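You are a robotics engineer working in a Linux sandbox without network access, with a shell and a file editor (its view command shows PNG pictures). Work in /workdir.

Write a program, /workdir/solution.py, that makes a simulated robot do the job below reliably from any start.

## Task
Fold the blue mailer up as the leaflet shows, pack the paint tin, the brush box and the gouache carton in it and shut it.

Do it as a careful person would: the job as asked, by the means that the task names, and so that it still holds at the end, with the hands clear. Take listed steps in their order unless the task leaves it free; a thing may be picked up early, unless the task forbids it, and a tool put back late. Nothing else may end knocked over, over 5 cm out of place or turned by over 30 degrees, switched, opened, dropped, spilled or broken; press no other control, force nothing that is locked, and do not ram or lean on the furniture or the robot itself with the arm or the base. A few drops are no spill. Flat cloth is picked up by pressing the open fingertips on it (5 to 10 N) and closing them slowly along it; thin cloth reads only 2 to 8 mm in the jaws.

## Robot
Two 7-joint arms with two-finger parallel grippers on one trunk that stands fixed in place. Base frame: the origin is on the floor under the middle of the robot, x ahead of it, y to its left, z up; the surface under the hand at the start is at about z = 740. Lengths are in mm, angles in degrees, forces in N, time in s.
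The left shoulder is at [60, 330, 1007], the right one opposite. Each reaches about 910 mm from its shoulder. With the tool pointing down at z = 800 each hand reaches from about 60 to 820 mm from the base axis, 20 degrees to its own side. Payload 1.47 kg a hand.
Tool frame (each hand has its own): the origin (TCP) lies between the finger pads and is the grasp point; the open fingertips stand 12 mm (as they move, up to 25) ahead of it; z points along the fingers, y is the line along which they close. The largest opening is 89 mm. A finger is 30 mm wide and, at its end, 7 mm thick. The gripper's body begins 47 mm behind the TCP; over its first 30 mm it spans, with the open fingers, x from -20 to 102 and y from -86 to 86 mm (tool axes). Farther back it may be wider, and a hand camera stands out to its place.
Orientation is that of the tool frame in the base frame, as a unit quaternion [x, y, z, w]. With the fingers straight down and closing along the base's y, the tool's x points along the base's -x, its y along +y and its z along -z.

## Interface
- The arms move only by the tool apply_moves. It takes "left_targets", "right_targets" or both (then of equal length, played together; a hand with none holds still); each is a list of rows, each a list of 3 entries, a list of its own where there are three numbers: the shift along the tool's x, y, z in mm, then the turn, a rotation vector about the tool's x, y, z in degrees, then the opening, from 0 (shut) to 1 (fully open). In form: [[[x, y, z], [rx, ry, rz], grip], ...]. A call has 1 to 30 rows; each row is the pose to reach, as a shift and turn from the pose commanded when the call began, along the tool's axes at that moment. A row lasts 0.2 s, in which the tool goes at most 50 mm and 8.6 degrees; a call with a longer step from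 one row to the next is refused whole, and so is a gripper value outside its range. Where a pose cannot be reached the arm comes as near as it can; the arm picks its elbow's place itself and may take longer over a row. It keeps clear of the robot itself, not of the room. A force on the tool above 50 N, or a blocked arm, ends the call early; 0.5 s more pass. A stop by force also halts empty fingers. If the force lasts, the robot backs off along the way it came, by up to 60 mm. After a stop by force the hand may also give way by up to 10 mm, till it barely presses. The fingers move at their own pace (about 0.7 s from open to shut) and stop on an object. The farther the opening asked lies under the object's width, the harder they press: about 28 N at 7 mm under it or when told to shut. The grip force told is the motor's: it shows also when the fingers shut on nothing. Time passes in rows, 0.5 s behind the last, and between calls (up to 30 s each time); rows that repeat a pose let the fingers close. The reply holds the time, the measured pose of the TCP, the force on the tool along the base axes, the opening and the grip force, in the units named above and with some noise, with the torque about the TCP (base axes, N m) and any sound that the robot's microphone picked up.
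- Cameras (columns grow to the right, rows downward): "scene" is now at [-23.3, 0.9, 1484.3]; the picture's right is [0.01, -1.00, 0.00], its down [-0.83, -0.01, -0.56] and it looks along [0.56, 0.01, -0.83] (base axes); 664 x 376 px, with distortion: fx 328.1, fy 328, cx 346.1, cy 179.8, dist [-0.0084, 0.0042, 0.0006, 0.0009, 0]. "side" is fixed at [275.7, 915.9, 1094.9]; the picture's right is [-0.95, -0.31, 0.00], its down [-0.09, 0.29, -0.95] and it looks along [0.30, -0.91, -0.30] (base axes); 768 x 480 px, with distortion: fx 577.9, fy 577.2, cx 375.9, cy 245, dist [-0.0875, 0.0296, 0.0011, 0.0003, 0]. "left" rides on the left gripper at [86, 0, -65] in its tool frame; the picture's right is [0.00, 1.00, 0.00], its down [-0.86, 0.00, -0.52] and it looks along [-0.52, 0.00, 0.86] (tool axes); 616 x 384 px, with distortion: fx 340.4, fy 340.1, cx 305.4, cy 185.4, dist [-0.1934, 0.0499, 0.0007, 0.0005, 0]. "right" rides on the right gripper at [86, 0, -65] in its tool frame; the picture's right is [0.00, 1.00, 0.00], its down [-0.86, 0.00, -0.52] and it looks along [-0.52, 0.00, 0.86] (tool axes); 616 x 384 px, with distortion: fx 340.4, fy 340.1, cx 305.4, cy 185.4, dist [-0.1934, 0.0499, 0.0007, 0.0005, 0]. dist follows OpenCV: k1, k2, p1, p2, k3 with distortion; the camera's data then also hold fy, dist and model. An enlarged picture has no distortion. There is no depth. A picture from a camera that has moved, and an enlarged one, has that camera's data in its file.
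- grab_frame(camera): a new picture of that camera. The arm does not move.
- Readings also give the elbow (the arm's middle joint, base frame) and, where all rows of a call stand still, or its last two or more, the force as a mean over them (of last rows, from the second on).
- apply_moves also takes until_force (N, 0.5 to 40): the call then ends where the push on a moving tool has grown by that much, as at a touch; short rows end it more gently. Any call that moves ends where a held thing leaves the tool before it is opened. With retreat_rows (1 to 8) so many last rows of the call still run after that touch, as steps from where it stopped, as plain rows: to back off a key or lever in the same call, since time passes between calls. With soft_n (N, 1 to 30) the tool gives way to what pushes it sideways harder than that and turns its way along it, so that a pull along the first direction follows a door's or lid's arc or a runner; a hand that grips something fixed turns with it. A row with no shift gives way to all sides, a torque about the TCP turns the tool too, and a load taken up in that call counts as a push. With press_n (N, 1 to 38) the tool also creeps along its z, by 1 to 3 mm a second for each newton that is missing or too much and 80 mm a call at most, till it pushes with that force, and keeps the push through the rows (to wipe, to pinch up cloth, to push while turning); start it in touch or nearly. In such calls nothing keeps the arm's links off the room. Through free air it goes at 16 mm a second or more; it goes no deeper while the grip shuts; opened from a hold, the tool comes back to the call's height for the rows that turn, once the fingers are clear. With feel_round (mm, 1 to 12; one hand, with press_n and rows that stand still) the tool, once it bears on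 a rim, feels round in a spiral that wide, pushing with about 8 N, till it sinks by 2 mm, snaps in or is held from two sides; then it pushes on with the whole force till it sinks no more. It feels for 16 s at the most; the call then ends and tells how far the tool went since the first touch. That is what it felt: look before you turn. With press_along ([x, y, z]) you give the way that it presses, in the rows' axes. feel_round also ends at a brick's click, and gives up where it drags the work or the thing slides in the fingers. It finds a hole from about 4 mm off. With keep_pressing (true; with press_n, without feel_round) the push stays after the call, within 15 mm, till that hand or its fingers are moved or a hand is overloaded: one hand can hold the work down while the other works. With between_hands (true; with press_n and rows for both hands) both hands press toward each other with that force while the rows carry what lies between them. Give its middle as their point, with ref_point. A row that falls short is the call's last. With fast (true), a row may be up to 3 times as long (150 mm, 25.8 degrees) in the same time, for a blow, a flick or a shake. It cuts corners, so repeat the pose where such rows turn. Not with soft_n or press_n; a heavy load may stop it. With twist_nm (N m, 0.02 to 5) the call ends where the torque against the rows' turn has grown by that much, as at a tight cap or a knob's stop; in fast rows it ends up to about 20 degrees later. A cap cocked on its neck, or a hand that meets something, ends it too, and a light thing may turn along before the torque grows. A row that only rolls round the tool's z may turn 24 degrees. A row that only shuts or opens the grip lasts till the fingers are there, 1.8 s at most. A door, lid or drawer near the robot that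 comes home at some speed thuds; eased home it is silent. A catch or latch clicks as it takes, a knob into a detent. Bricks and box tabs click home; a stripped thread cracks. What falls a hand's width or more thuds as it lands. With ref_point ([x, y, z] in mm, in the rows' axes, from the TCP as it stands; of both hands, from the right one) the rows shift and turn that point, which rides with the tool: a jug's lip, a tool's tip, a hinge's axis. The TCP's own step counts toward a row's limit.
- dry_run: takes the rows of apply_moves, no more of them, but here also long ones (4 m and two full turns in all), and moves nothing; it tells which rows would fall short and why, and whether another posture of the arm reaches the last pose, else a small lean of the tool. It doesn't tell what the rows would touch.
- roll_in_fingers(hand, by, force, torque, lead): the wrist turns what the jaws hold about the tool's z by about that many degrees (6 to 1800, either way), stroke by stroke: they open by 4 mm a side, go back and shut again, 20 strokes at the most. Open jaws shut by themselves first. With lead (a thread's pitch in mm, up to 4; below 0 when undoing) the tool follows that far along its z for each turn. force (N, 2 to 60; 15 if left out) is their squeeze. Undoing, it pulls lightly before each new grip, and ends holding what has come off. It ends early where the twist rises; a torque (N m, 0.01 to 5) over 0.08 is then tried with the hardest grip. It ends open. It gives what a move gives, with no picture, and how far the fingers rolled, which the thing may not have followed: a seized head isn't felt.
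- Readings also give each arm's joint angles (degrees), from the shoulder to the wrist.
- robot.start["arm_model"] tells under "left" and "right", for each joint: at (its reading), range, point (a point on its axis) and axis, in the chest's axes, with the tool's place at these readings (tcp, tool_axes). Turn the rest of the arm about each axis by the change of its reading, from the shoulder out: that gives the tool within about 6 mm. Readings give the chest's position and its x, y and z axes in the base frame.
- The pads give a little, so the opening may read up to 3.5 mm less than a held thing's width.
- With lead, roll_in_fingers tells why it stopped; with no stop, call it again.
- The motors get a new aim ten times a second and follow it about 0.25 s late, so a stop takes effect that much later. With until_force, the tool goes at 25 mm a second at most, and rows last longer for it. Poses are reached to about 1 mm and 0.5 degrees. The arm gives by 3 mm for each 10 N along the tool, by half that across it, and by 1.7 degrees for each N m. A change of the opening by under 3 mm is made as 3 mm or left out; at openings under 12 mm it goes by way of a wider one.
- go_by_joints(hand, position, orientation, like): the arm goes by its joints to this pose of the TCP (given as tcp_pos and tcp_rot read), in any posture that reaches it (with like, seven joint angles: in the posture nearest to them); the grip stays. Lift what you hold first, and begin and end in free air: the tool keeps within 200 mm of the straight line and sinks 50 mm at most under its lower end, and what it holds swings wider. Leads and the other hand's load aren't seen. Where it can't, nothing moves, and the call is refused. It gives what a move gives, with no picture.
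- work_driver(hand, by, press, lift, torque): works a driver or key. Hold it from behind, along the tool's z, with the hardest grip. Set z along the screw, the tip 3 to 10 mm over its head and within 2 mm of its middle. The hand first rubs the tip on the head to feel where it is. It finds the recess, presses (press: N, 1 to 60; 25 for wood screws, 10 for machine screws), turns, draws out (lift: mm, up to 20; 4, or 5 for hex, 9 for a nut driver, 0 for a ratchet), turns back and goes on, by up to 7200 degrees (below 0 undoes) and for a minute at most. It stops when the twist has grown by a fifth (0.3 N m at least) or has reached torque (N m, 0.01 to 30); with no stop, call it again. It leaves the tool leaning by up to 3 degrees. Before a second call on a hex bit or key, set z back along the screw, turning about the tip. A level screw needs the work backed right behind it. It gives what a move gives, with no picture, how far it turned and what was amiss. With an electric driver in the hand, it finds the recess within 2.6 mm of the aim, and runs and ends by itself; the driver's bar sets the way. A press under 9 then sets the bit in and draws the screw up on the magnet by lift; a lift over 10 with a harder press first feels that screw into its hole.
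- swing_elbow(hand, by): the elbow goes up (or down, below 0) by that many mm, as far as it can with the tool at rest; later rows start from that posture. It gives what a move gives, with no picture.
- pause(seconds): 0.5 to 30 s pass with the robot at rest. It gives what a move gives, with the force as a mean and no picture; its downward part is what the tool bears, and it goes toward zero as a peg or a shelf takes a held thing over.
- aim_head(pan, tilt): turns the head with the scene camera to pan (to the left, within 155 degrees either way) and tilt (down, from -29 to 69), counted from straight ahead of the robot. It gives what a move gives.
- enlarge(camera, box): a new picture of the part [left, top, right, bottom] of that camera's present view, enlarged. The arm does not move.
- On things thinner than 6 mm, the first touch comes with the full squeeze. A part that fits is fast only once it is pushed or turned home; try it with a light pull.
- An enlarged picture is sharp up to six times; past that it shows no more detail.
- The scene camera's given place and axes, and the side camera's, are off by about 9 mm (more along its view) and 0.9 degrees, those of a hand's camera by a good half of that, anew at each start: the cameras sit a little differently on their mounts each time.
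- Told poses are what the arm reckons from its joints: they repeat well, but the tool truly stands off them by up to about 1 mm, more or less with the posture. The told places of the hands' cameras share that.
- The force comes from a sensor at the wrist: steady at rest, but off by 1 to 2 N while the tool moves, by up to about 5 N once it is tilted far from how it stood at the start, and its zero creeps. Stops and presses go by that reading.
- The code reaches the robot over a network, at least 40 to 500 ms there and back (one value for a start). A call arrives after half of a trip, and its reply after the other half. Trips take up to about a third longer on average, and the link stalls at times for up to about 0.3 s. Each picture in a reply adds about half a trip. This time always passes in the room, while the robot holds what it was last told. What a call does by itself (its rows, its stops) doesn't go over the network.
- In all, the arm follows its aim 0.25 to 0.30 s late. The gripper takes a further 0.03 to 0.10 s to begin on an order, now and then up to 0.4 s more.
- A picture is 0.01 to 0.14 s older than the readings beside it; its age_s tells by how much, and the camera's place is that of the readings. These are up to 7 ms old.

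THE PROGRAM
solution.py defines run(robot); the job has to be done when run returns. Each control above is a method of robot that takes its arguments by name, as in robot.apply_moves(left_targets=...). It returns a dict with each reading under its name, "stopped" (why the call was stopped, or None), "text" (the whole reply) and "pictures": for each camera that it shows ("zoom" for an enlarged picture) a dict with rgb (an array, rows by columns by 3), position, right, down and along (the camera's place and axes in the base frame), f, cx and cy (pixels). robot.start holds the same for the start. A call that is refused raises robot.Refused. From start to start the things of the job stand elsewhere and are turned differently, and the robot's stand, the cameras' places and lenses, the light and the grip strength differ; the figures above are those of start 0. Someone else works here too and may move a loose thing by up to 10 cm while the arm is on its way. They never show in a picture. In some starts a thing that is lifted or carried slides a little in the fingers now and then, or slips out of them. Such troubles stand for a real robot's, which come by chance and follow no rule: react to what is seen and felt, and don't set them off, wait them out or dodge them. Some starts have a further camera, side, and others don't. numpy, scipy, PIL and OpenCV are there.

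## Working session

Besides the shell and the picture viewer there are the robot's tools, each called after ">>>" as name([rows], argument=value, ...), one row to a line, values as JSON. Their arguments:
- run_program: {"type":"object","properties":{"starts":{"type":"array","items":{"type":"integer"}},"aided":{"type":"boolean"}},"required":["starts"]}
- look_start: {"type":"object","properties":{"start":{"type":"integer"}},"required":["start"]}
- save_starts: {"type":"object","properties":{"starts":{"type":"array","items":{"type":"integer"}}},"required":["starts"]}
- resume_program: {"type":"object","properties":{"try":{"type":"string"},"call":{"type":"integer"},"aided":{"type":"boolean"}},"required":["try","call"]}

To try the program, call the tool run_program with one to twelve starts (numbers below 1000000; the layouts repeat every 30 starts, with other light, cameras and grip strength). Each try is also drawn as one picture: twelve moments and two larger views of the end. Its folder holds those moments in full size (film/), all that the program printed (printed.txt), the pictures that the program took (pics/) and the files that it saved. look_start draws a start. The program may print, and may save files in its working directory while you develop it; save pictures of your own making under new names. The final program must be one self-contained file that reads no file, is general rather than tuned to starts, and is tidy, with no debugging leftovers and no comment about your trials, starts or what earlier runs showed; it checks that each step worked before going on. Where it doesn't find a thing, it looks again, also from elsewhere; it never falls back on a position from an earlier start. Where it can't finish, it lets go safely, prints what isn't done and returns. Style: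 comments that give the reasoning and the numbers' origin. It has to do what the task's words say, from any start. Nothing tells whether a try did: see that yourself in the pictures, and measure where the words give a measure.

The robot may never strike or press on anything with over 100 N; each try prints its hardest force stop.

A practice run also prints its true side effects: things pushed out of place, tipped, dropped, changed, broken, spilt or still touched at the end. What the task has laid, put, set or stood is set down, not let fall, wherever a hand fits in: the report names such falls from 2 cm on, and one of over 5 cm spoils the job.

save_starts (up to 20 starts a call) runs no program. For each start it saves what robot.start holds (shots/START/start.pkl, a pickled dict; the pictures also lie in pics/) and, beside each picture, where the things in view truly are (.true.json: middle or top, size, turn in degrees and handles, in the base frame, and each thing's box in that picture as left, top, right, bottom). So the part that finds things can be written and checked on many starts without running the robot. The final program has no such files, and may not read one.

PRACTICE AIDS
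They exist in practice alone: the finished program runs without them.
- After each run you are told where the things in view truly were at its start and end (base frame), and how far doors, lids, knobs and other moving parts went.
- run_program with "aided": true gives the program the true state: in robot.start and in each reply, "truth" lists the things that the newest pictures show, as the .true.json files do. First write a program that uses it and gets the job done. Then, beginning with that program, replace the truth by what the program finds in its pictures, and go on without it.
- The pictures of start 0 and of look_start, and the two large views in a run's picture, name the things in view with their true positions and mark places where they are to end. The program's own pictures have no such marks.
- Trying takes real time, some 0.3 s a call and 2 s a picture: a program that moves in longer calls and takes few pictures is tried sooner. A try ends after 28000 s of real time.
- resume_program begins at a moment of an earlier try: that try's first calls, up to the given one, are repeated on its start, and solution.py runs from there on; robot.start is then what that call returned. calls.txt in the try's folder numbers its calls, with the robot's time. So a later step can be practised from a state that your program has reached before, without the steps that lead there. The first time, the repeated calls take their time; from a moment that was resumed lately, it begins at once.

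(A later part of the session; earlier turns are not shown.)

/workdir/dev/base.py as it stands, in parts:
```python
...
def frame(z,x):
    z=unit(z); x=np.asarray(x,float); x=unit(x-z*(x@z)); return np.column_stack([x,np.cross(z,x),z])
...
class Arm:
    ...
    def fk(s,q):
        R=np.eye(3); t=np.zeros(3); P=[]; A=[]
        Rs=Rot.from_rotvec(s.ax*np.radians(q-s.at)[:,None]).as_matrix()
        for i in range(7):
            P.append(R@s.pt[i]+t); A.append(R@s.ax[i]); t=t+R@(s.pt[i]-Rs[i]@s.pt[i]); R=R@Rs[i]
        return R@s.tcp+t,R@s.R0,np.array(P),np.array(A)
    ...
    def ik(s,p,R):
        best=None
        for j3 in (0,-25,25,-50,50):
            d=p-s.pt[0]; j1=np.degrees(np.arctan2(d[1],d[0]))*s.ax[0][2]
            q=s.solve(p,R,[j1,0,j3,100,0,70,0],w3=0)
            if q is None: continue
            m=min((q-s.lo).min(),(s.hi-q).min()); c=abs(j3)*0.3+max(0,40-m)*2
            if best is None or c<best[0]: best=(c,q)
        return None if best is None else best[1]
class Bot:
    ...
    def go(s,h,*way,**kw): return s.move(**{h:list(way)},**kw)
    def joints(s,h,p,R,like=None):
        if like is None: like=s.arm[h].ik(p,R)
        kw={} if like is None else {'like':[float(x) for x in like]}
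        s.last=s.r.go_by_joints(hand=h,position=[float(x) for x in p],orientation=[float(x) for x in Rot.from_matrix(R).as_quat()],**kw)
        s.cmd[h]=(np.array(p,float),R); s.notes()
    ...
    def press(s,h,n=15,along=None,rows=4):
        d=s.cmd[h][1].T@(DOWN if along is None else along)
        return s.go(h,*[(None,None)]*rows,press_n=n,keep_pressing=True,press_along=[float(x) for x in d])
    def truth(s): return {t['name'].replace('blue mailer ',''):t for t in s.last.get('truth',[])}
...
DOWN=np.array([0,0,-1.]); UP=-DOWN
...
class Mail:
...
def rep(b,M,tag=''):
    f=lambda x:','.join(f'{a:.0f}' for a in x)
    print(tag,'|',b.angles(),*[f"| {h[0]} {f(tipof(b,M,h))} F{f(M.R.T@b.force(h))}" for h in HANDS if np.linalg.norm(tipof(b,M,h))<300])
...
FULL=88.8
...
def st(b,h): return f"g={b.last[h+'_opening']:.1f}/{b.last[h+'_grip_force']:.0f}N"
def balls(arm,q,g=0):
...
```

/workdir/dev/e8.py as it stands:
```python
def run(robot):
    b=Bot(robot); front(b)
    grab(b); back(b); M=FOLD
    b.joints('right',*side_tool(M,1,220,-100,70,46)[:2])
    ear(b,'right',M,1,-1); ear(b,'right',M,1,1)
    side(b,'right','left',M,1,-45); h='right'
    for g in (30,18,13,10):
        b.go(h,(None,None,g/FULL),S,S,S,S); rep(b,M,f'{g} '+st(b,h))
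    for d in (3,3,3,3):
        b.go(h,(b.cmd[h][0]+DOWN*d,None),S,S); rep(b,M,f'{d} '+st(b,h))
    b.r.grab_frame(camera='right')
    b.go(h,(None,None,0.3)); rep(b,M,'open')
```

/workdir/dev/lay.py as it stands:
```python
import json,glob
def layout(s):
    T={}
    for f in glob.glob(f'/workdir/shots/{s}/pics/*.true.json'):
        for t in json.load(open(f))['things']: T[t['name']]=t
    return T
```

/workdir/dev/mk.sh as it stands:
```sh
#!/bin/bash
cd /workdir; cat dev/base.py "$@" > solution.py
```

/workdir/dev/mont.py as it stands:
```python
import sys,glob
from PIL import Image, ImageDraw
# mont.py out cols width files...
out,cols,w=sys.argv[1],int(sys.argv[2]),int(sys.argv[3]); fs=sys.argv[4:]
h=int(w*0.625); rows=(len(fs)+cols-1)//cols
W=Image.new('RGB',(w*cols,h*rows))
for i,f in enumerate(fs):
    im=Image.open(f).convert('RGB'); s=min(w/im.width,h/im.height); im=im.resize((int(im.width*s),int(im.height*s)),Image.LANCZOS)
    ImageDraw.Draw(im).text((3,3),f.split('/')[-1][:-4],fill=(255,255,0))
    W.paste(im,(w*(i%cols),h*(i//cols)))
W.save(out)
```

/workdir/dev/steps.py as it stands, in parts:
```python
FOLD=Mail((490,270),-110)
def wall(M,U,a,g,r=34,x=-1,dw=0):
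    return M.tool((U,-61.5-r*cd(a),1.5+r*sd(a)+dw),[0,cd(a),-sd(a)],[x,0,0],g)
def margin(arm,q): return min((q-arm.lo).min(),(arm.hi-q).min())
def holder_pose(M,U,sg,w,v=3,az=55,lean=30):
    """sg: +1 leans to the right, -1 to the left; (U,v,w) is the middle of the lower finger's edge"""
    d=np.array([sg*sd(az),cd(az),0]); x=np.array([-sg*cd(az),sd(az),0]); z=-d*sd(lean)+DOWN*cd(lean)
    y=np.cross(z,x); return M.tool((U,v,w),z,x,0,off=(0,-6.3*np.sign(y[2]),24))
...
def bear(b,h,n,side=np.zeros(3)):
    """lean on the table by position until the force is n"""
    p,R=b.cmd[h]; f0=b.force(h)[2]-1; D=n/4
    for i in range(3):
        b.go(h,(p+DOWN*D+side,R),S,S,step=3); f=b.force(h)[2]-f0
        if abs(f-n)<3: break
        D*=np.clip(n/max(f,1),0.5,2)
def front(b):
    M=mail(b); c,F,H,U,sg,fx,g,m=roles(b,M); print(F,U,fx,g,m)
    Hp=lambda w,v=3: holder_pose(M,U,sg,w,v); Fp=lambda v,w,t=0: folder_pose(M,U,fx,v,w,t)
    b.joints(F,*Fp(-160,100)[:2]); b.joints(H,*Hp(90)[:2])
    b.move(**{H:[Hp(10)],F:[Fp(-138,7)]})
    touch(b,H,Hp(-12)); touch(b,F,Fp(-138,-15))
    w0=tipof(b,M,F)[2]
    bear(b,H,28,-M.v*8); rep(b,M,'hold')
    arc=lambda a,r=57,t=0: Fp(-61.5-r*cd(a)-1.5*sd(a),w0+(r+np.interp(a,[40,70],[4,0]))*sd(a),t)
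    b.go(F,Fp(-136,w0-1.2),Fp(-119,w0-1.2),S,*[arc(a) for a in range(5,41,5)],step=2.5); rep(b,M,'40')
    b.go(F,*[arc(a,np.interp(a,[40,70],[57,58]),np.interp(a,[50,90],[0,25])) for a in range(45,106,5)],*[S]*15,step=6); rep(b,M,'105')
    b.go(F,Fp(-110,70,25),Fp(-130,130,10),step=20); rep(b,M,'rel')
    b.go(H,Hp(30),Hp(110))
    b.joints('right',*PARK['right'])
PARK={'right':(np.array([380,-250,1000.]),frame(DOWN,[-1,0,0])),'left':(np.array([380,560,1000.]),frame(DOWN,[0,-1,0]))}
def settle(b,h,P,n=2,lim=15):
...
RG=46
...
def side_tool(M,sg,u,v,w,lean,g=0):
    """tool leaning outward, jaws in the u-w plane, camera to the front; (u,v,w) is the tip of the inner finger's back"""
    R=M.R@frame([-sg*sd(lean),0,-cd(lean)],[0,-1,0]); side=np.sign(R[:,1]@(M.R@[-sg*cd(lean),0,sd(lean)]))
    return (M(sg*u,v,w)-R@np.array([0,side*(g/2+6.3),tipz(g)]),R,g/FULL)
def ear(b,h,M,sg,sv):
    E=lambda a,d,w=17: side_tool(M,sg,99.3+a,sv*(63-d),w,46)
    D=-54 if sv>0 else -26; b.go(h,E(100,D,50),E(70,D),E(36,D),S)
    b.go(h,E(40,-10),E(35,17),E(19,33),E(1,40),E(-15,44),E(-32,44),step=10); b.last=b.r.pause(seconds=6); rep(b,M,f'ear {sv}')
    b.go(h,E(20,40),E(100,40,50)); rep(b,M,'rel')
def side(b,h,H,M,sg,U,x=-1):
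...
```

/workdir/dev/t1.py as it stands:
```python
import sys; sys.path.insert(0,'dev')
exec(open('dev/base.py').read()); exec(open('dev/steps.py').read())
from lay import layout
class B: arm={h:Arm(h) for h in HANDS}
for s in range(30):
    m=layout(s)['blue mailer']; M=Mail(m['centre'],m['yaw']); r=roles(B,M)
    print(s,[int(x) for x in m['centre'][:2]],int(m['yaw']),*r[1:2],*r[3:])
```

>>> run_program(starts=[0], aided=true)

```text
start 0: the program ran to its end; ended at 167 s after 61 calls; force stops 1, the hardest at 50 N; side effects: pressed on wallx- with the arm or base; picture: runs/037_start0/film.png
truly, at the start (base frame, mm): blue mailer middle [510.0, 226.0, 741.0], turned -120.0 degrees; paint tin middle [546.0, -226.0, 757.0], turned -57.0 degrees; blue mailer inside top [514.0, 224.0, 743.0], turned -120.0 degrees; brush box middle [480.0, -268.0, 757.0], turned -57.0 degrees; gouache carton middle [424.0, -304.0, 757.0], turned -57.0 degrees; blue mailer right front ear middle [365.0, 163.0, 741.0], turned to -0.0 degrees (shut 90.0, open 0.0); blue mailer right outer wall middle [441.0, 107.0, 741.0], turned to 0.0 degrees (shut 90.0, open 0.0); blue mailer right wall top middle [422.0, 74.0, 741.0], turned to 0.0 degrees (shut 90.0, open 0.0); blue mailer front wall middle [427.0, 274.0, 741.0], turned to 0.0 degrees (shut 90.0, open 0.0); goods board middle [487.0, -264.0, 744.0], turned -57.0 degrees; blue mailer right inner wall middle [404.0, 42.0, 741.0], turned to 0.0 degrees (shut 90.0, open 0.0); blue mailer right back ear middle [529.0, 69.0, 741.0], turned to 0.0 degrees (shut 90.0, open 0.0); blue mailer back wall middle [594.0, 178.0, 741.0], turned to -0.0 degrees (shut 90.0, open 0.0); blue mailer left front ear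 middle [492.0, 384.0, 741.0], turned to -0.0 degrees (shut 90.0, open 0.0); blue mailer left outer wall middle [579.0, 346.0, 741.0], turned to 0.0 degrees (shut 90.0, open 0.0); blue mailer right lid wing middle [617.0, 29.0, 741.0], turned to 0.0 degrees (shut 90.0, open 0.0)
truly, at the end (base frame, mm): blue mailer middle [524.0, 251.0, 742.0], turned -116.0 degrees; paint tin middle [546.0, -226.0, 757.0], turned -57.0 degrees; blue mailer inside top [528.0, 250.0, 743.0], turned -116.0 degrees; brush box middle [480.0, -268.0, 757.0], turned -57.0 degrees; gouache carton middle [424.0, -304.0, 757.0], turned -57.0 degrees; blue mailer right front ear middle [384.0, 178.0, 742.0], turned to 0.0 degrees (shut 90.0, open 0.0); blue mailer right outer wall middle [464.0, 127.0, 742.0], turned to 0.0 degrees (shut 90.0, open 0.0); blue mailer front wall middle [438.0, 293.0, 742.0], turned to 0.6 degrees (shut 90.0, open 0.0); blue mailer right wall top middle [448.0, 93.0, 742.0], turned to -0.0 degrees (shut 90.0, open 0.0); blue mailer left front ear middle [495.0, 407.0, 742.0], turned to 0.0 degrees (shut 90.0, open 0.0); blue mailer right inner wall middle [432.0, 59.0, 742.0], turned to -0.0 degrees (shut 90.0, open 0.0); blue mailer right back ear middle [554.0, 95.0, 742.0], turned to 0.0 degrees (shut 90.0, open 0.0); blue mailer left outer wall middle [584.0, 376.0, 742.0], turned to 0.0 degrees (shut 90.0, open 0.0); blue mailer back wall middle [611.0, 210.0, 742.0], turned to -0.0 degrees (shut 90.0, open 0.0); blue mailer left wall top middle [601.0, 410.0, 742.0], turned to 0.0 degrees (shut 90.0, open 0.0); blue mailer left inner wall middle [617.0, 443.0, 742.0], turned to -0.0 degrees (shut 90.0, open 0.0)
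truly, parts that move: blue mailer right front ear turns from 90 (shut) to 0 (open) degrees: -0 at the start, -0 to -0 on the way, 0 at the end; blue mailer right outer wall turns from 90 (shut) to 0 (open) degrees: 0 at the start, 0 to 0 on the way, 0 at the end; blue mailer right wall top turns from 90 (shut) to 0 (open) degrees: 0 at the start, 0 to 0 on the way, -0 at the end; blue mailer front wall turns from 90 (shut) to 0 (open) degrees: 0 at the start, 0 to 0.7 on the way, 0.6 at the end; blue mailer right inner wall turns from 90 (shut) to 0 (open) degrees: 0 at the start, 0 to 0 on the way, -0 at the end; blue mailer right back ear turns from 90 (shut) to 0 (open) degrees: 0 at the start, 0 to 0 on the way, 0 at the end; blue mailer back wall turns from 90 (shut) to 0 (open) degrees: -0 at the start, -0 to -0 on the way, -0 at the end; blue mailer left front ear turns from 90 (shut) to 0 (open) degrees: -0 at the start, -0 to -0 on the way, 0 at the end
,101 F-0,0,0 | r 116,185,24 F2,0,2
in |  | [522, 249, 742] -115 t0 | l -45,-57,47 F-0,-0,-0 | r 91,185,25 F0,1,-0
pinch g=0.0/23N |  | [522, 248, 742] -115 t0 | l -45,-57,47 F0,-0,0 | r 103,185,11 F0,0,-1
45 g=0.0/23N |  | [522, 248, 742] -115 t0 | l -45,-57,47 F0,-0,0 | r 107,114,105 F0,0,-1
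110 g=0.0/23N |  | [522, 248, 742] -115 t0 | l -45,-57,47 F-0,-0,0 | r 107,38,121 F0,1,-1
lean |  | [522, 248, 742] -115 t0 | l -45,-87,39 F-0,0,-0 | r 107,38,121 F0,1,-1
over g=0.0/23N |  | [522, 248, 742] -115 t0 | l -45,-87,39 F-0,0,-0 | r 107,-23,78 F0,0,-1
est 158 held g=0.0/22N |  | [522, 248, 742] -115 t0 | l -45,-87,39 F-0,0,-0 | r 107,-23,78 F0,0,-1
est 158 held g=0.0/23N |  | [522, 248, 742] -115 t0 | l -45,-87,39 F-0,0,-0 | r 107,-23,78 F0,0,-1
est 158 held g=0.0/23N |  | [522, 248, 742] -115 t0 | l -45,-87,39 F-0,0,-0 | r 107,-23,78 F0,0,-1
back |  | [522, 248, 742] -115 t0 | l -45,-87,39 F-0,-0,0 | r 107,73,124 F0,1,-1
free |  | [522, 248, 742] -115 t0 | l -45,-62,47 F-0,-0,0 | r 197,72,124 F0,0,-1
ear -1 |  | [522, 248, 742] -115 t0 | l -45,-62,47 F-0,-0,0 | r 72,-19,13 F0,0,-1
rel |  | [522, 248, 742] -115 t0 | l -45,-62,47 F-0,-0,0 | r 204,-23,46 F0,0,-1
ear 1 |  | [522, 248, 742] -115 t0 | l -45,-62,47 F-0,0,-0 | r 72,19,13 F1,0,-1
rel |  | [522, 248, 742] -115 t0 | l -45,-61,47 F-0,0,0 | r 204,23,46 F0,0,-1
under |  | [524, 251, 741] -116 t0 | l -49,-61,51 F0,-0,-0 | r 236,-15,8 F2,0,2
down |  | [524, 251, 742] -116 t0 | l -45,-62,47 F0,-0,0 | r 236,-15,8 F1,1,2
up |  | [524, 251, 742] -116 t0 | l -45,-62,47 F-0,-0,0 | r 109,-15,125 F0,0,-1
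over |  | [524, 251, 742] -116 t0 | l -45,-62,47 F0,0,0 | r 96,-15,68 F0,-1,-0
down |  | [524, 251, 742] -116 t0 | l -45,-62,47 F0,0,0 | r 99,-15,25 F-0,-0,-0
30 g=29.7/0N |  | [524, 251, 742] -116 t0 | l -45,-62,47 F0,0,0 | r 99,-15,25 F0,-0,-0
18 g=17.6/0N |  | [524, 251, 742] -116 t0 | l -45,-62,47 F0,0,0 | r 99,-15,25 F-0,-0,-0
13 g=12.7/0N |  | [524, 251, 742] -116 t0 | l -45,-62,47 F0,0,0 | r 99,-15,25 F0,-0,-1
10 g=9.7/0N |  | [524, 251, 742] -116 t0 | l -45,-62,47 F0,0,0 | r 99,-15,25 F0,-0,-0
3 g=9.7/0N |  | [524, 251, 742] -116 t0 | l -45,-62,47 F0,0,0 | r 99,-15,22 F0,-0,-0
3 g=9.7/0N |  | [524, 251, 742] -116 t0 | l -45,-62,47 F0,0,0 | r 99,-15,19 F0,-1,-0
3 g=9.7/0N |  | [524, 251, 742] -116 t0 | l -45,-62,47 F0,0,0 | r 99,-15,16 F0,-0,-0
3 g=9.7/0N |  | [524, 251, 742] -116 t0 | l -45,-62,47 F0,0,0 | r 99,-15,13 F0,-1,-0
open |  | [524, 251, 742] -116 t0 | l -45,-62,47 F0,0,0 | r 99,-15,13 F-0,-1,-0
```

```bash
cd /workdir; head -12 runs/037_start0/printed.txt | cut -c1-250; head -16 runs/037_start0/calls.txt | tr '\n' ';'
```

```text
left -45 -1 22 27
   STOP stopped in row 6 (right hand): the force on the tool passed its limit at 50 N (the readings are from after the stop); the commanded pose is now the measured one
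hold |  | [510, 232, 741] -120 t0 | l -45,-144,1 F0,0,0 | r -56,-5,5 F2,0,4
40 | FW=1 | [521, 228, 741] -119 t0 | l -45,-112,40 F-0,-0,0 | r -56,-3,6 F1,3,5
105 | FW=1 | [521, 228, 741] -119 t0 | l -45,-53,54 F-0,0,0 | r -56,-3,6 F1,2,5
rel | FW=1 | [521, 228, 741] -119 t0 | l -45,-136,128 F-0,0,0 | r -56,-3,6 F1,2,5
   NOTE hardest press of base, trunk or arm so far: 266 N 45.1
pinch g=0.0/22N | FW=1 | [520, 228, 741] -119 t0 | l -45,-73,40 F0,0,-0
carried | FW=1 | [520, 228, 741] -119 t0 | l -45,-62,47 F-0,-0,0
lift | FW=1 | [520, 228, 741] -119 t0 | l -45,-85,102 F-0,0,0 | r 182,185,24 F1,0,-0
under | FW=1 | [522, 244, 742] -116 t0 | l -45,-85,101 F-0,0,0 | r 116,185,24 F2,0,2
in |  | [522, 249, 742] -115 t0 | l -45,-57,47 F-0,-0,-0 | r 91,185,25 F0,1,-0
1 5.5 s go_by_joints;2 9.9 s go_by_joints;3 11.4 s apply_moves;4 13.6 s apply_moves;5 15.6 s apply_moves;6 17.6 s apply_moves;7 19.4 s apply_moves;8 21.4 s apply_moves;9 28.1 s apply_moves;10 29.5 s apply_moves;11 35.9 s apply_moves;12 38.3 s apply_moves;13 40.5 s apply_moves;14 45.1 s go_by_joints;15 46.4 s go_by_joints;16 48.0 s apply_moves;
```

View /workdir/runs/037_start0/film.png

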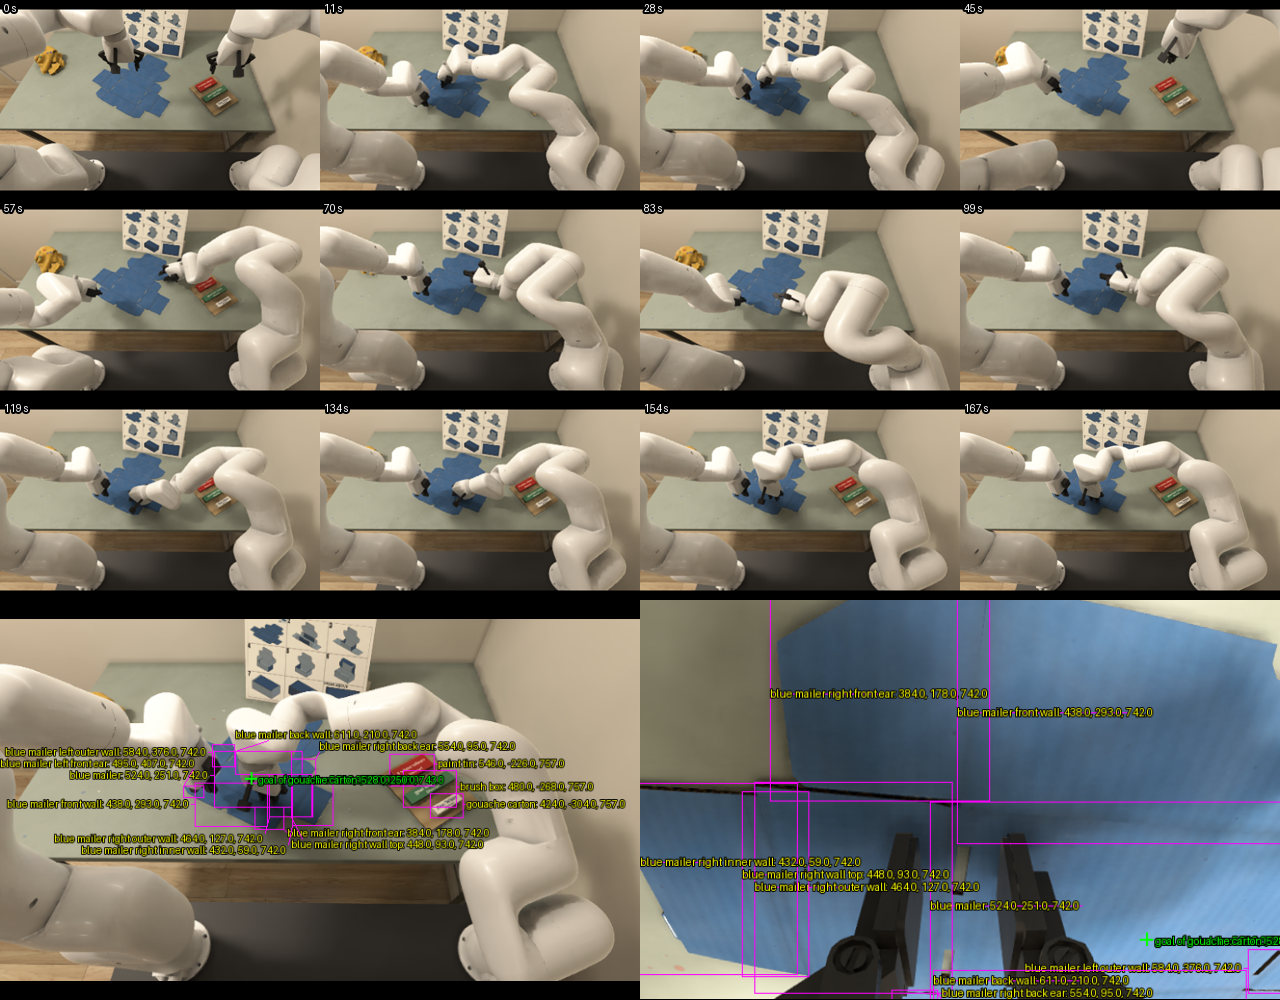

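```bash
cd /workdir; python dev/mont.py view/m.png 3 520 start0/pics/000_scene.png start0/pics/000_side.png shots/5/pics/*scene.png shots/13/pics/*scene.png shots/20/pics/*scene.png shots/21/pics/*scene.png; cat dev/rect.py; python - <<'E'
exec(open('dev/base.py').read()); exec(open('dev/steps.py').read())
A=Arm('right'); q=A.ik(*PARK['right']); print(q, A.fk(q)[2][3])
M=Mail((510,226),-120); q0=A.ik(*holder_pose(M,-45,1,110)[:2]); print(q0)
for t in np.linspace(0,1,6):
    B=balls(A,q0+(q-q0)*t); print((B[:,1]-B[:,3]).min().round(),(B[:,0]-B[:,3]).min().round())
E
```

```text
import json,numpy as np,cv2
from PIL import Image
def load(f):
    c=json.load(open(f[:-4]+'.json')); c['rgb']=np.array(Image.open(f).convert('RGB'))
    for k in('position','right','down','along'): c[k]=np.array(c[k],float)
    return c
def project(c,P):
    d=np.asarray(P,float)-c['position']; z=d@c['along']; x=d@c['right']/z; y=d@c['down']/z
    if 'dist' in c:
        k1,k2,p1,p2,k3=c['dist']; r=x*x+y*y; g=1+k1*r+k2*r*r+k3*r**3
        x,y=x*g+2*p1*x*y+p2*(r+2*x*x),y*g+p1*(r+2*y*y)+2*p2*x*y
    return np.stack([c['cx']+c['f']*x,c['cy']+c.get('fy',c['f'])*y],-1)
def rectify(c,o,yaw,z,U,V,s):
    u,v=np.meshgrid(np.arange(U[0],U[1],1/s),np.arange(V[1],V[0],-1/s)); a=np.radians(yaw)
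    P=np.stack([o[0]+u*np.cos(a)-v*np.sin(a),o[1]+u*np.sin(a)+v*np.cos(a),0*u+z],-1)
    m=project(c,P).astype(np.float32)
    return cv2.remap(c['rgb'],m[...,0],m[...,1],cv2.INTER_CUBIC)
[  82.7  -52.2  -50.   135.5  -37.3   85.3 -129.9] [  73.2 -544.3 1213.1]
[45.9 50.6  0.  65.2 30.7 47.8 23.2]
-392.0 -2.0
-392.0 -2.0
-392.0 -2.0
-444.0 -23.0
-545.0 -41.0
-629.0 -31.0
```

View /workdir/view/m.png

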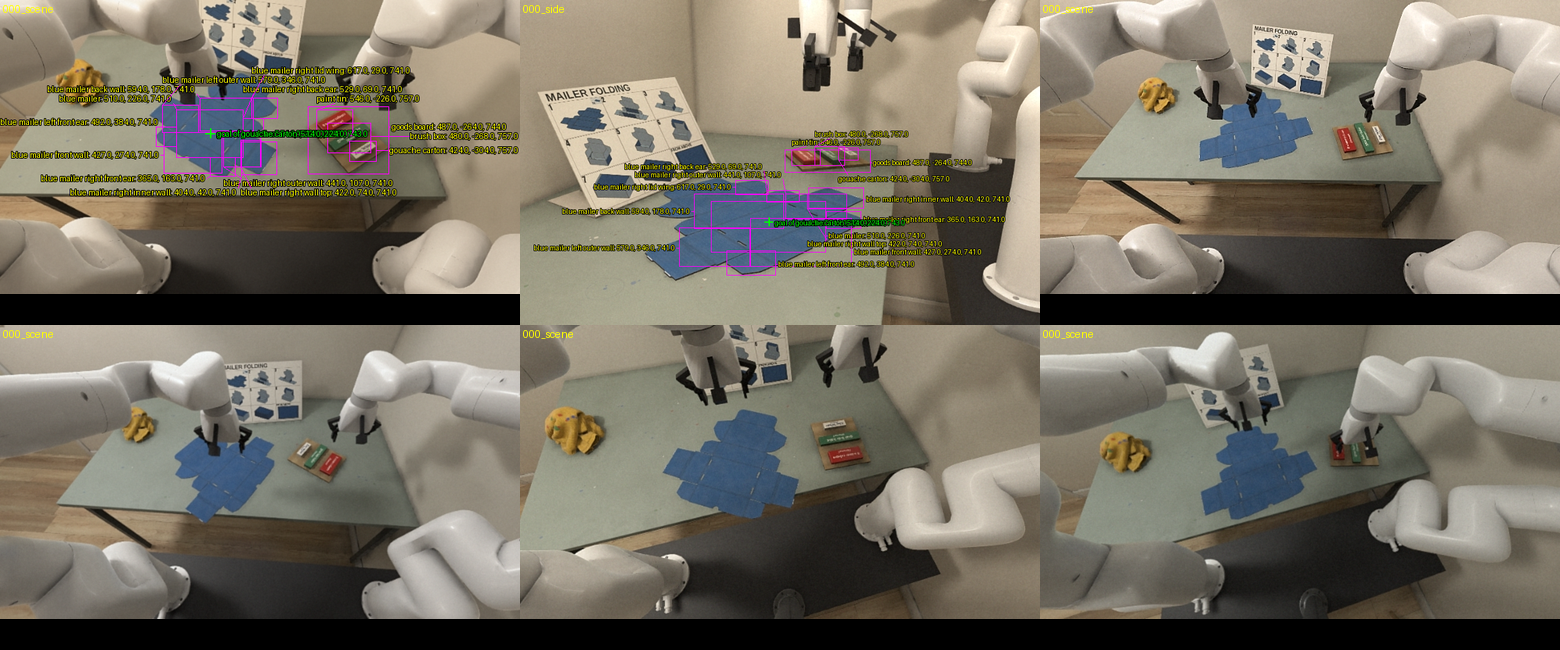

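```bash
cd /workdir; python - <<'E'
s=open('dev/steps.py').read()
s=s.replace("    bear(b,H,28,-M.v*8); rep(b,M,'hold')","    b.press(H,12); p,R=b.cmd[H]; b.go(H,(p-M.v*6,R),S,S,S,S,S,S,S,step=2,press_n=28,keep_pressing=True,press_along=[float(x) for x in R.T@DOWN]); rep(b,M,'hold')")
s=s.replace("PARK={'right':(np.array([380,-250,1000.]),frame(DOWN,[-1,0,0]))","PARK={'right':(np.array([450,-130,1000.]),frame(DOWN,[0,1,0]))")
s=s.replace("rep(b,M,'40')","rep(b,M,'40')\n    if b.truth()['front wall']['now']<15: raise SystemExit")
open('dev/steps.py','w').write(s)
s=open('dev/base.py').read()
s=s.replace("c=abs(j3)*0.3+max(0,40-m)*2","c=abs(j3)*0.5+max(0,25-m)*2+max(0,-400-s.fk(q)[2][3][1])")
open('dev/base.py','w').write(s)
E
dev/mk.sh dev/steps.py dev/e8.py
```

```text
(no output)
```

>>> run_program(starts=[0], aided=true)

```text
start 0: the program ran to its end; ended at 24 s after 8 calls; force stops 1, the hardest at 50 N; side effects: kit mailer is still touched; picture: runs/038_start0/film.png
truly, at the start (base frame, mm): blue mailer middle [510.0, 226.0, 741.0], turned -120.0 degrees; paint tin middle [546.0, -226.0, 757.0], turned -57.0 degrees; blue mailer inside top [514.0, 224.0, 743.0], turned -120.0 degrees; brush box middle [480.0, -268.0, 757.0], turned -57.0 degrees; gouache carton middle [424.0, -304.0, 757.0], turned -57.0 degrees; blue mailer right front ear middle [365.0, 163.0, 741.0], turned to -0.0 degrees (shut 90.0, open 0.0); blue mailer right outer wall middle [441.0, 107.0, 741.0], turned to 0.0 degrees (shut 90.0, open 0.0); blue mailer right wall top middle [422.0, 74.0, 741.0], turned to 0.0 degrees (shut 90.0, open 0.0); blue mailer front wall middle [427.0, 274.0, 741.0], turned to 0.0 degrees (shut 90.0, open 0.0); goods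 board middle [487.0, -264.0, 744.0], turned -57.0 degrees; blue mailer right inner wall middle [404.0, 42.0, 741.0], turned to 0.0 degrees (shut 90.0, open 0.0); blue mailer right back ear middle [529.0, 69.0, 741.0], turned to 0.0 degrees (shut 90.0, open 0.0); blue mailer back wall middle [594.0, 178.0, 741.0], turned to -0.0 degrees (shut 90.0, open 0.0); blue mailer left front ear middle [492.0, 384.0, 741.0], turned to -0.0 degrees (shut 90.0, open 0.0); blue mailer left outer wall middle [579.0, 346.0, 741.0], turned to 0.0 degrees (shut 90.0, open 0.0); blue mailer right lid wing middle [617.0, 29.0, 741.0], turned to 0.0 degrees (shut 90.0, open 0.0)
truly, at the end (base frame, mm): blue mailer middle [517.0, 229.0, 741.0], turned -119.0 degrees; paint tin middle [546.0, -226.0, 757.0], turned -57.0 degrees; blue mailer inside top [520.0, 227.0, 743.0], turned -119.0 degrees; brush box middle [480.0, -268.0, 757.0], turned -57.0 degrees; gouache carton middle [424.0, -304.0, 757.0], turned -57.0 degrees; blue mailer front wall middle [433.0, 276.0, 741.0], turned to 0.0 degrees (shut 90.0, open 0.0); blue mailer left front ear middle [496.0, 386.0, 742.0], turned to 0.0 degrees (shut 90.0, open 0.0); blue mailer left outer wall middle [584.0, 349.0, 742.0], turned to 0.0 degrees (shut 90.0, open 0.0); blue mailer back wall middle [601.0, 182.0, 742.0], turned to 0.0 degrees (shut 90.0, open 0.0); blue mailer left back ear middle [662.0, 294.0, 742.0], turned to 0.1 degrees (shut 90.0, open 0.0); blue mailer left wall top middle [603.0, 382.0, 742.0], turned to -0.0 degrees (shut 90.0, open 0.0); blue mailer right front ear middle [372.0, 164.0, 742.0], turned to 0.0 degrees (shut 90.0, open 0.0); blue mailer left inner wall middle [621.0, 415.0, 742.0], turned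 to -0.0 degrees (shut 90.0, open 0.0); blue mailer right outer wall middle [450.0, 108.0, 742.0], turned to 0.2 degrees (shut 90.0, open 0.0); blue mailer lid middle [683.0, 136.0, 742.0], turned to -0.0 degrees (shut 90.0, open 0.0); blue mailer right back ear middle [537.0, 71.0, 742.0], turned to 0.0 degrees (shut 90.0, open 0.0)
truly, parts that move: blue mailer right front ear turns from 90 (shut) to 0 (open) degrees: -0 at the start, -0 to -0 on the way, 0 at the end; blue mailer right outer wall turns from 90 (shut) to 0 (open) degrees: 0 at the start, 0 to 0.2 on the way, 0.2 at the end; blue mailer right wall top turns from 90 (shut) to 0 (open) degrees: 0 at the start, 0 to 0 on the way, 0 at the end; blue mailer front wall turns from 90 (shut) to 0 (open) degrees: 0 at the start, 0 to 0.1 on the way, 0 at the end; blue mailer right inner wall turns from 90 (shut) to 0 (open) degrees: 0 at the start, 0 to 0 on the way, 0 at the end; blue mailer right back ear turns from 90 (shut) to 0 (open) degrees: 0 at the start, 0 to 0 on the way, 0 at the end; blue mailer back wall turns from 90 (shut) to 0 (open) degrees: -0 at the start, -0 to -0 on the way, 0 at the end; blue mailer left front ear turns from 90 (shut) to 0 (open) degrees: -0 at the start, -0 to -0 on the way, 0 at the end
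left -45 -1 22 27
hold |  | [512, 230, 741] -120 t0 | l -45,-145,1 F-0,0,0 | r -54,1,4 F13,3,29
   STOP stopped in row 14 (right hand): the force on the tool passed its limit at 50 N (the readings are from after the stop); the commanded pose is now the measured one
40 |  | [517, 229, 741] -119 t0 | l -45,-132,3 F0,0,1 | r -57,3,6 F1,-0,2
```

```bash
cd /workdir; python - <<'E'
s=open('dev/steps.py').read()
s=s.replace("def holder_pose(M,U,sg,w,v=3,az=55,lean=30)","def holder_pose(M,U,sg,w,v=35,az=90,lean=6)").replace("Hp=lambda w,v=3:","Hp=lambda w,v=35:")
s=s.replace("b.press(H,12); p,R=b.cmd[H]; b.go(H,(p-M.v*6,R),S,S,S,S,S,S,S,step=2,press_n=28,keep_pressing=True,press_along=[float(x) for x in R.T@DOWN]); rep(b,M,'hold')","b.press(H,30,rows=8); rep(b,M,'hold')")
s=s.replace("b.go(F,Fp(-136,w0-1.2),Fp(-119,w0-1.2),S,*[arc(a) for a in range(5,41,5)],step=2.5);","b.go(F,Fp(-136,w0-1.2),Fp(-119,w0-1.2),S,step=2.5); rep(b,M,'push'); b.go(F,*[arc(a) for a in range(5,21,5)],step=2.5); rep(b,M,'20'); b.go(F,*[arc(a) for a in range(25,41,5)],step=2.5);")
open('dev/steps.py','w').write(s)
E
python dev/t1.py | paste - - - ; dev/mk.sh dev/steps.py dev/e8.py
```

```text
0 [510, 226] -120 left 45 1 1 0 19	1 [410, 220] -149 left -45 1 -1 0 21	2 [402, 117] -103 right 45 -1 -1 -12 47
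3 [581, 255] -71 right 45 -1 1 -3 35	4 [595, 258] -88 right 45 -1 -1 -44 65	5 [579, 260] -72 right 45 -1 1 -3 33
6 [481, 225] -81 right 45 -1 -1 -4 54	7 [516, 285] -71 right 45 -1 -1 -3 59	8 [535, 232] -113 left 45 1 1 0 24
9 [527, 219] -64 right 45 -1 1 0 38	10 [532, 275] -62 right 45 -1 1 -2 42	11 [474, 235] -126 left 45 1 -1 0 13
12 [450, 284] -117 left 45 1 -1 0 6	13 [522, 204] -29 right -45 -1 1 0 43	14 [429, 302] -121 left 45 1 1 0 2
15 [387, 173] -83 right 45 -1 -1 -3 39	16 [452, 117] -150 left -45 1 -1 0 30	17 [405, 244] -82 right 45 -1 -1 -3 37
18 [471, 167] -76 right 45 -1 -1 -2 56	19 [567, 270] -76 right 45 -1 -1 -12 70	20 [346, 109] -120 left 45 1 -1 0 5
21 [383, 99] -80 right 45 -1 -1 0 39	22 [554, 261] -114 left 45 1 -1 0 27	23 [345, 241] -103 right 45 -1 -1 -22 25
24 [391, 235] -81 right 45 -1 -1 -3 35	25 [468, 216] -104 left 45 1 -1 0 14	26 [382, 194] -82 right 45 -1 -1 -3 36
27 [503, 281] -80 right 45 -1 -1 -20 56	28 [427, 207] -105 left 45 1 -1 0 8	29 [496, 195] -43 right -45 -1 -1 0 41
```

>>> run_program(starts=[0], aided=true)

```text
start 0: the program ran to its end; ended at 167 s after 62 calls; force stops 0; side effects: kit mailer front is still touched; picture: runs/039_start0/film.png
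truly, at the start (base frame, mm): blue mailer middle [510.0, 226.0, 741.0], turned -120.0 degrees; paint tin middle [546.0, -226.0, 757.0], turned -57.0 degrees; blue mailer inside top [514.0, 224.0, 743.0], turned -120.0 degrees; brush box middle [480.0, -268.0, 757.0], turned -57.0 degrees; gouache carton middle [424.0, -304.0, 757.0], turned -57.0 degrees; blue mailer right front ear middle [365.0, 163.0, 741.0], turned to -0.0 degrees (shut 90.0, open 0.0); blue mailer right outer wall middle [441.0, 107.0, 741.0], turned to 0.0 degrees (shut 90.0, open 0.0); blue mailer right wall top middle [422.0, 74.0, 741.0], turned to 0.0 degrees (shut 90.0, open 0.0); blue mailer front wall middle [427.0, 274.0, 741.0], turned to 0.0 degrees (shut 90.0, open 0.0); goods board middle [487.0, -264.0, 744.0], turned -57.0 degrees; blue mailer right inner wall middle [404.0, 42.0, 741.0], turned to 0.0 degrees (shut 90.0, open 0.0); blue mailer right back ear middle [529.0, 69.0, 741.0], turned to 0.0 degrees (shut 90.0, open 0.0); blue mailer back wall middle [594.0, 178.0, 741.0], turned to -0.0 degrees (shut 90.0, open 0.0); blue mailer left front ear middle [492.0, 384.0, 741.0], turned to -0.0 degrees (shut 90.0, open 0.0); blue mailer left outer wall middle [579.0, 346.0, 741.0], turned to 0.0 degrees (shut 90.0, open 0.0); blue mailer right lid wing middle [617.0, 29.0, 741.0], turned to 0.0 degrees (shut 90.0, open 0.0)
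truly, at the end (base frame, mm): blue mailer middle [489.0, 271.0, 742.0], turned -110.0 degrees; paint tin middle [546.0, -226.0, 757.0], turned -57.0 degrees; blue mailer inside top [493.0, 270.0, 744.0], turned -110.0 degrees; brush box middle [480.0, -268.0, 757.0], turned -57.0 degrees; gouache carton middle [424.0, -304.0, 757.0], turned -57.0 degrees; blue mailer right inner wall middle [457.0, 180.0, 778.0], turned to 96.7 degrees (shut 90.0, open 0.0); blue mailer right outer wall middle [454.0, 174.0, 777.0], turned to 89.6 degrees (shut 90.0, open 0.0); blue mailer right front ear middle [423.0, 189.0, 776.0], turned to 89.5 degrees (shut 90.0, open 0.0); blue mailer right wall top middle [456.0, 177.0, 812.0], turned to 82.7 degrees (shut 90.0, open 0.0); blue mailer right back ear middle [488.0, 165.0, 776.0], turned to 89.5 degrees (shut 90.0, open 0.0); blue mailer front wall middle [432.0, 292.0, 777.0], turned to 89.5 degrees (shut 90.0, open 0.0); blue mailer left front ear middle [475.0, 412.0, 776.0], turned to -0.0 degrees (shut 90.0, open 0.0); blue mailer back wall middle [549.0, 249.0, 776.0], turned to 88.0 degrees (shut 90.0, open 0.0); blue mailer left outer wall middle [537.0, 401.0, 742.0], turned to 0.6 degrees (shut 90.0, open 0.0); blue mailer right lid wing middle [526.0, 133.0, 869.0], turned to -1.4 degrees (shut 90.0, open 0.0); blue mailer lid middle [565.0, 243.0, 868.0], turned to -13.2 degrees (shut 90.0, open 0.0)
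truly, parts that move: blue mailer right front ear turns from 90 (shut) to 0 (open) degrees: -0 at the start, -0.2 to 140 on the way, 89.5 at the end; blue mailer right outer wall turns from 90 (shut) to 0 (open) degrees: 0 at the start, 0 to 89.7 on the way, 89.6 at the end; blue mailer right wall top turns from 90 (shut) to 0 (open) degrees: 0 at the start, 0 to 93.8 on the way, 82.7 at the end; blue mailer front wall turns from 90 (shut) to 0 (open) degrees: 0 at the start, 0 to 105.2 on the way, 89.5 at the end; blue mailer right inner wall turns from 90 (shut) to 0 (open) degrees: 0 at the start, 0 to 101.4 on the way, 96.7 at the end; blue mailer right back ear turns from 90 (shut) to 0 (open) degrees: 0 at the start, -72.1 to 139.4 on the way, 89.5 at the end; blue mailer back wall turns from 90 (shut) to 0 (open) degrees: -0 at the start, -0 to 88 on the way, 88 at the end; blue mailer left front ear turns from 90 (shut) to 0 (open) degrees: -0 at the start, -0 to -0 on the way, -0 at the end

rel | BW=86 FW=90 L=-12 RBE=-38 RFE=81 | [489, 270, 743] -110 t1 | l -45,-62,47 F-0,0,0 | r 205,-23,45 F1,1,-0
ear 1 | BW=86 FW=89 L=-12 RBE=139 RFE=81 RLW=-1 | [490, 271, 742] -110 t1 | l -45,-62,47 F-1,0,0 | r 72,19,13 F1,-0,-1
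rel | BW=86 FW=90 RBE=82 RFE=81 RLW=-1 | [489, 270, 742] -110 t0 | l -45,-62,47 F-1,-0,0 | r 205,23,46 F0,0,-1
under | BW=86 FW=90 L=-13 LBE=-38 LOW=2 LWT=2 RFE=81 | [491, 271, 753] -110 t5 | l -49,-61,54 F1,-1,4 | r 236,-15,7 F0,0,-0
down | BW=86 FW=90 L=-13 LOW=1 LWT=1 RBE=82 RFE=81 RIW=4 ROW=7 RWT=4 | [489, 271, 742] -110 t0 | l -45,-62,47 F-0,-1,1 | r 237,-15,7 F1,1,-1
up | BW=84 FW=90 LOW=1 LWT=1 RBE=88 RFE=89 RIW=6 RLW=-1 ROW=84 RWT=7 | [489, 270, 742] -110 t0 | l -45,-61,47 F-0,-0,0 | r 109,-15,125 F1,1,-1
over | BW=84 FW=90 L=-13 RBE=89 RFE=90 RIW=11 RLW=-1 ROW=89 RWT=78 | [490, 271, 742] -110 t0 | l -45,-61,47 F0,0,-0 | r 96,-15,68 F0,-0,1
down | BW=85 FW=90 LWT=1 RBE=90 RFE=90 RIW=44 RLW=-1 ROW=88 RWT=93 | [490, 270, 742] -110 t0 | l -45,-61,47 F1,-0,-1 | r 99,-15,26 F-0,-1,2
30 g=30.0/1N | BW=85 FW=90 LWT=1 RBE=90 RFE=90 RIW=69 RLW=-1 ROW=89 RWT=94 | [489, 269, 743] -110 t1 | l -44,-61,47 F3,0,0 | r 98,-15,25 F-3,-0,-0
18 g=21.6/12N | BW=85 FW=89 L=-13 LOW=1 RBE=89 RFE=90 RIW=79 RLW=-1 ROW=89 RWT=87 | [489, 268, 743] -110 t1 | l -43,-61,47 F5,1,-0 | r 97,-16,26 F-4,-1,0
13 g=17.6/17N | BW=85 FW=89 LOW=1 LWT=1 RBE=90 RFE=90 RIW=93 RLW=-1 ROW=89 RWT=78 | [489, 269, 742] -110 t0 | l -44,-62,47 F3,1,-0 | r 97,-15,26 F-2,-1,1
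   STOP stopped in row 5 (right hand): the held thing left the tool; the commanded pose is now the measured one
10 g=10.5/1N | BW=85 FW=89 LWT=1 RBE=90 RFE=90 RIW=101 RLW=-1 ROW=90 RWT=78 | [490, 271, 742] -110 t1 | l -46,-62,47 F-1,-0,0 | r 99,-15,25 F1,-0,-0
   NOTE heard: click, click 161.4
3 g=10.0/1N | BW=88 FW=89 L=-13 RBE=90 RFE=90 RIW=99 RLW=-1 ROW=90 RWT=80 | [490, 271, 742] -110 t1 | l -46,-62,47 F-0,0,-0 | r 99,-15,22 F1,-1,2
3 g=10.0/2N | BW=88 FW=89 L=-13 RBE=90 RFE=90 RIW=98 RLW=-1 ROW=90 RWT=81 | [490, 271, 742] -110 t0 | l -46,-62,47 F0,0,-1 | r 99,-15,19 F0,-0,2
3 g=10.0/1N | BW=88 FW=89 L=-13 RBE=90 RFE=90 RIW=98 RLW=-1 ROW=90 RWT=82 | [490, 271, 742] -110 t0 | l -46,-62,47 F0,0,-1 | r 99,-15,16 F0,-0,1
3 g=10.0/2N | BW=88 FW=90 L=-13 RBE=90 RFE=90 RIW=97 RLW=-1 ROW=90 RWT=83 | [489, 271, 742] -110 t0 | l -46,-62,47 F-0,-0,-1 | r 98,-15,14 F0,-0,2
open | BW=88 FW=90 L=-13 RBE=90 RFE=90 RIW=97 RLW=-1 ROW=90 RWT=83 | [489, 271, 742] -110 t1 | l -46,-62,47 F0,-0,0 | r 99,-15,12 F0,-1,-0
```

```bash
cd /workdir; tail -1 runs/039_start0/calls.txt; cat >> dev/steps.py <<'E'
    for g in (30,18,13,10): b.go(h,(None,None,g/FULL),S,S,S,S)
    rep(b,M,'sq '+st(b,h))
    b.go(h,(b.cmd[h][0]+DOWN*8,None,10/FULL),S,S,step=2); rep(b,M,'push '+st(b,h))
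    b.go(h,(None,None,0.3)); b.go(h,(b.cmd[h][0]+UP*90,None)); rep(b,M,'free')
ST2=Mail((460,150),-72)
E
cat > dev/e8.py <<'E'
def run(robot):
    b=Bot(robot); b.grip['left']=0; M=FOLD; rep(b,M,'start')
    b.go('right',(b.cmd['right'][0]+UP*80,None)); b.go('right',(M(260,-15,200),None)); b.joints('right',np.array([450,-130,1000.]),frame(DOWN,[0,-1,0]))
    M=ST2; b.go('left',wall(FOLD,-45,90,0,RG+2),wall(M,-45,90,0,RG+2),wall(M,-45,90,0,RG),step=25,turn=5); rep(b,M,'carried')
    b.go('left',(None,None,0.4)); b.go('left',wall(M,-45,90,0.4,130)); print(b.last['left_joint angles'])
    b.joints('left',*side_tool(M,-1,220,-100,110,46)[:2]); print(b.last['left_joint angles']); b.go('left',(None,None,0))
    h='right'; b.joints(h,*wall(M,45,88,0.5,130,1)[:2]); b.go(h,wall(M,45,88,0.5,100,1),wall(M,45,88,0.5,RG-2,1),S); b.go(h,(None,None,0)); b.go(h,wall(M,45,90,0,RG,1),S); rep(b,M,'pinch '+st(b,h))
    ear(b,'left',M,-1,-1); ear(b,'left',M,-1,1)
    side(b,'left','right',M,-1,45); print(b.last['left_joint angles'])
E
dev/mk.sh dev/steps.py dev/e8.py
```

```text
62 167.1 s apply_moves
```

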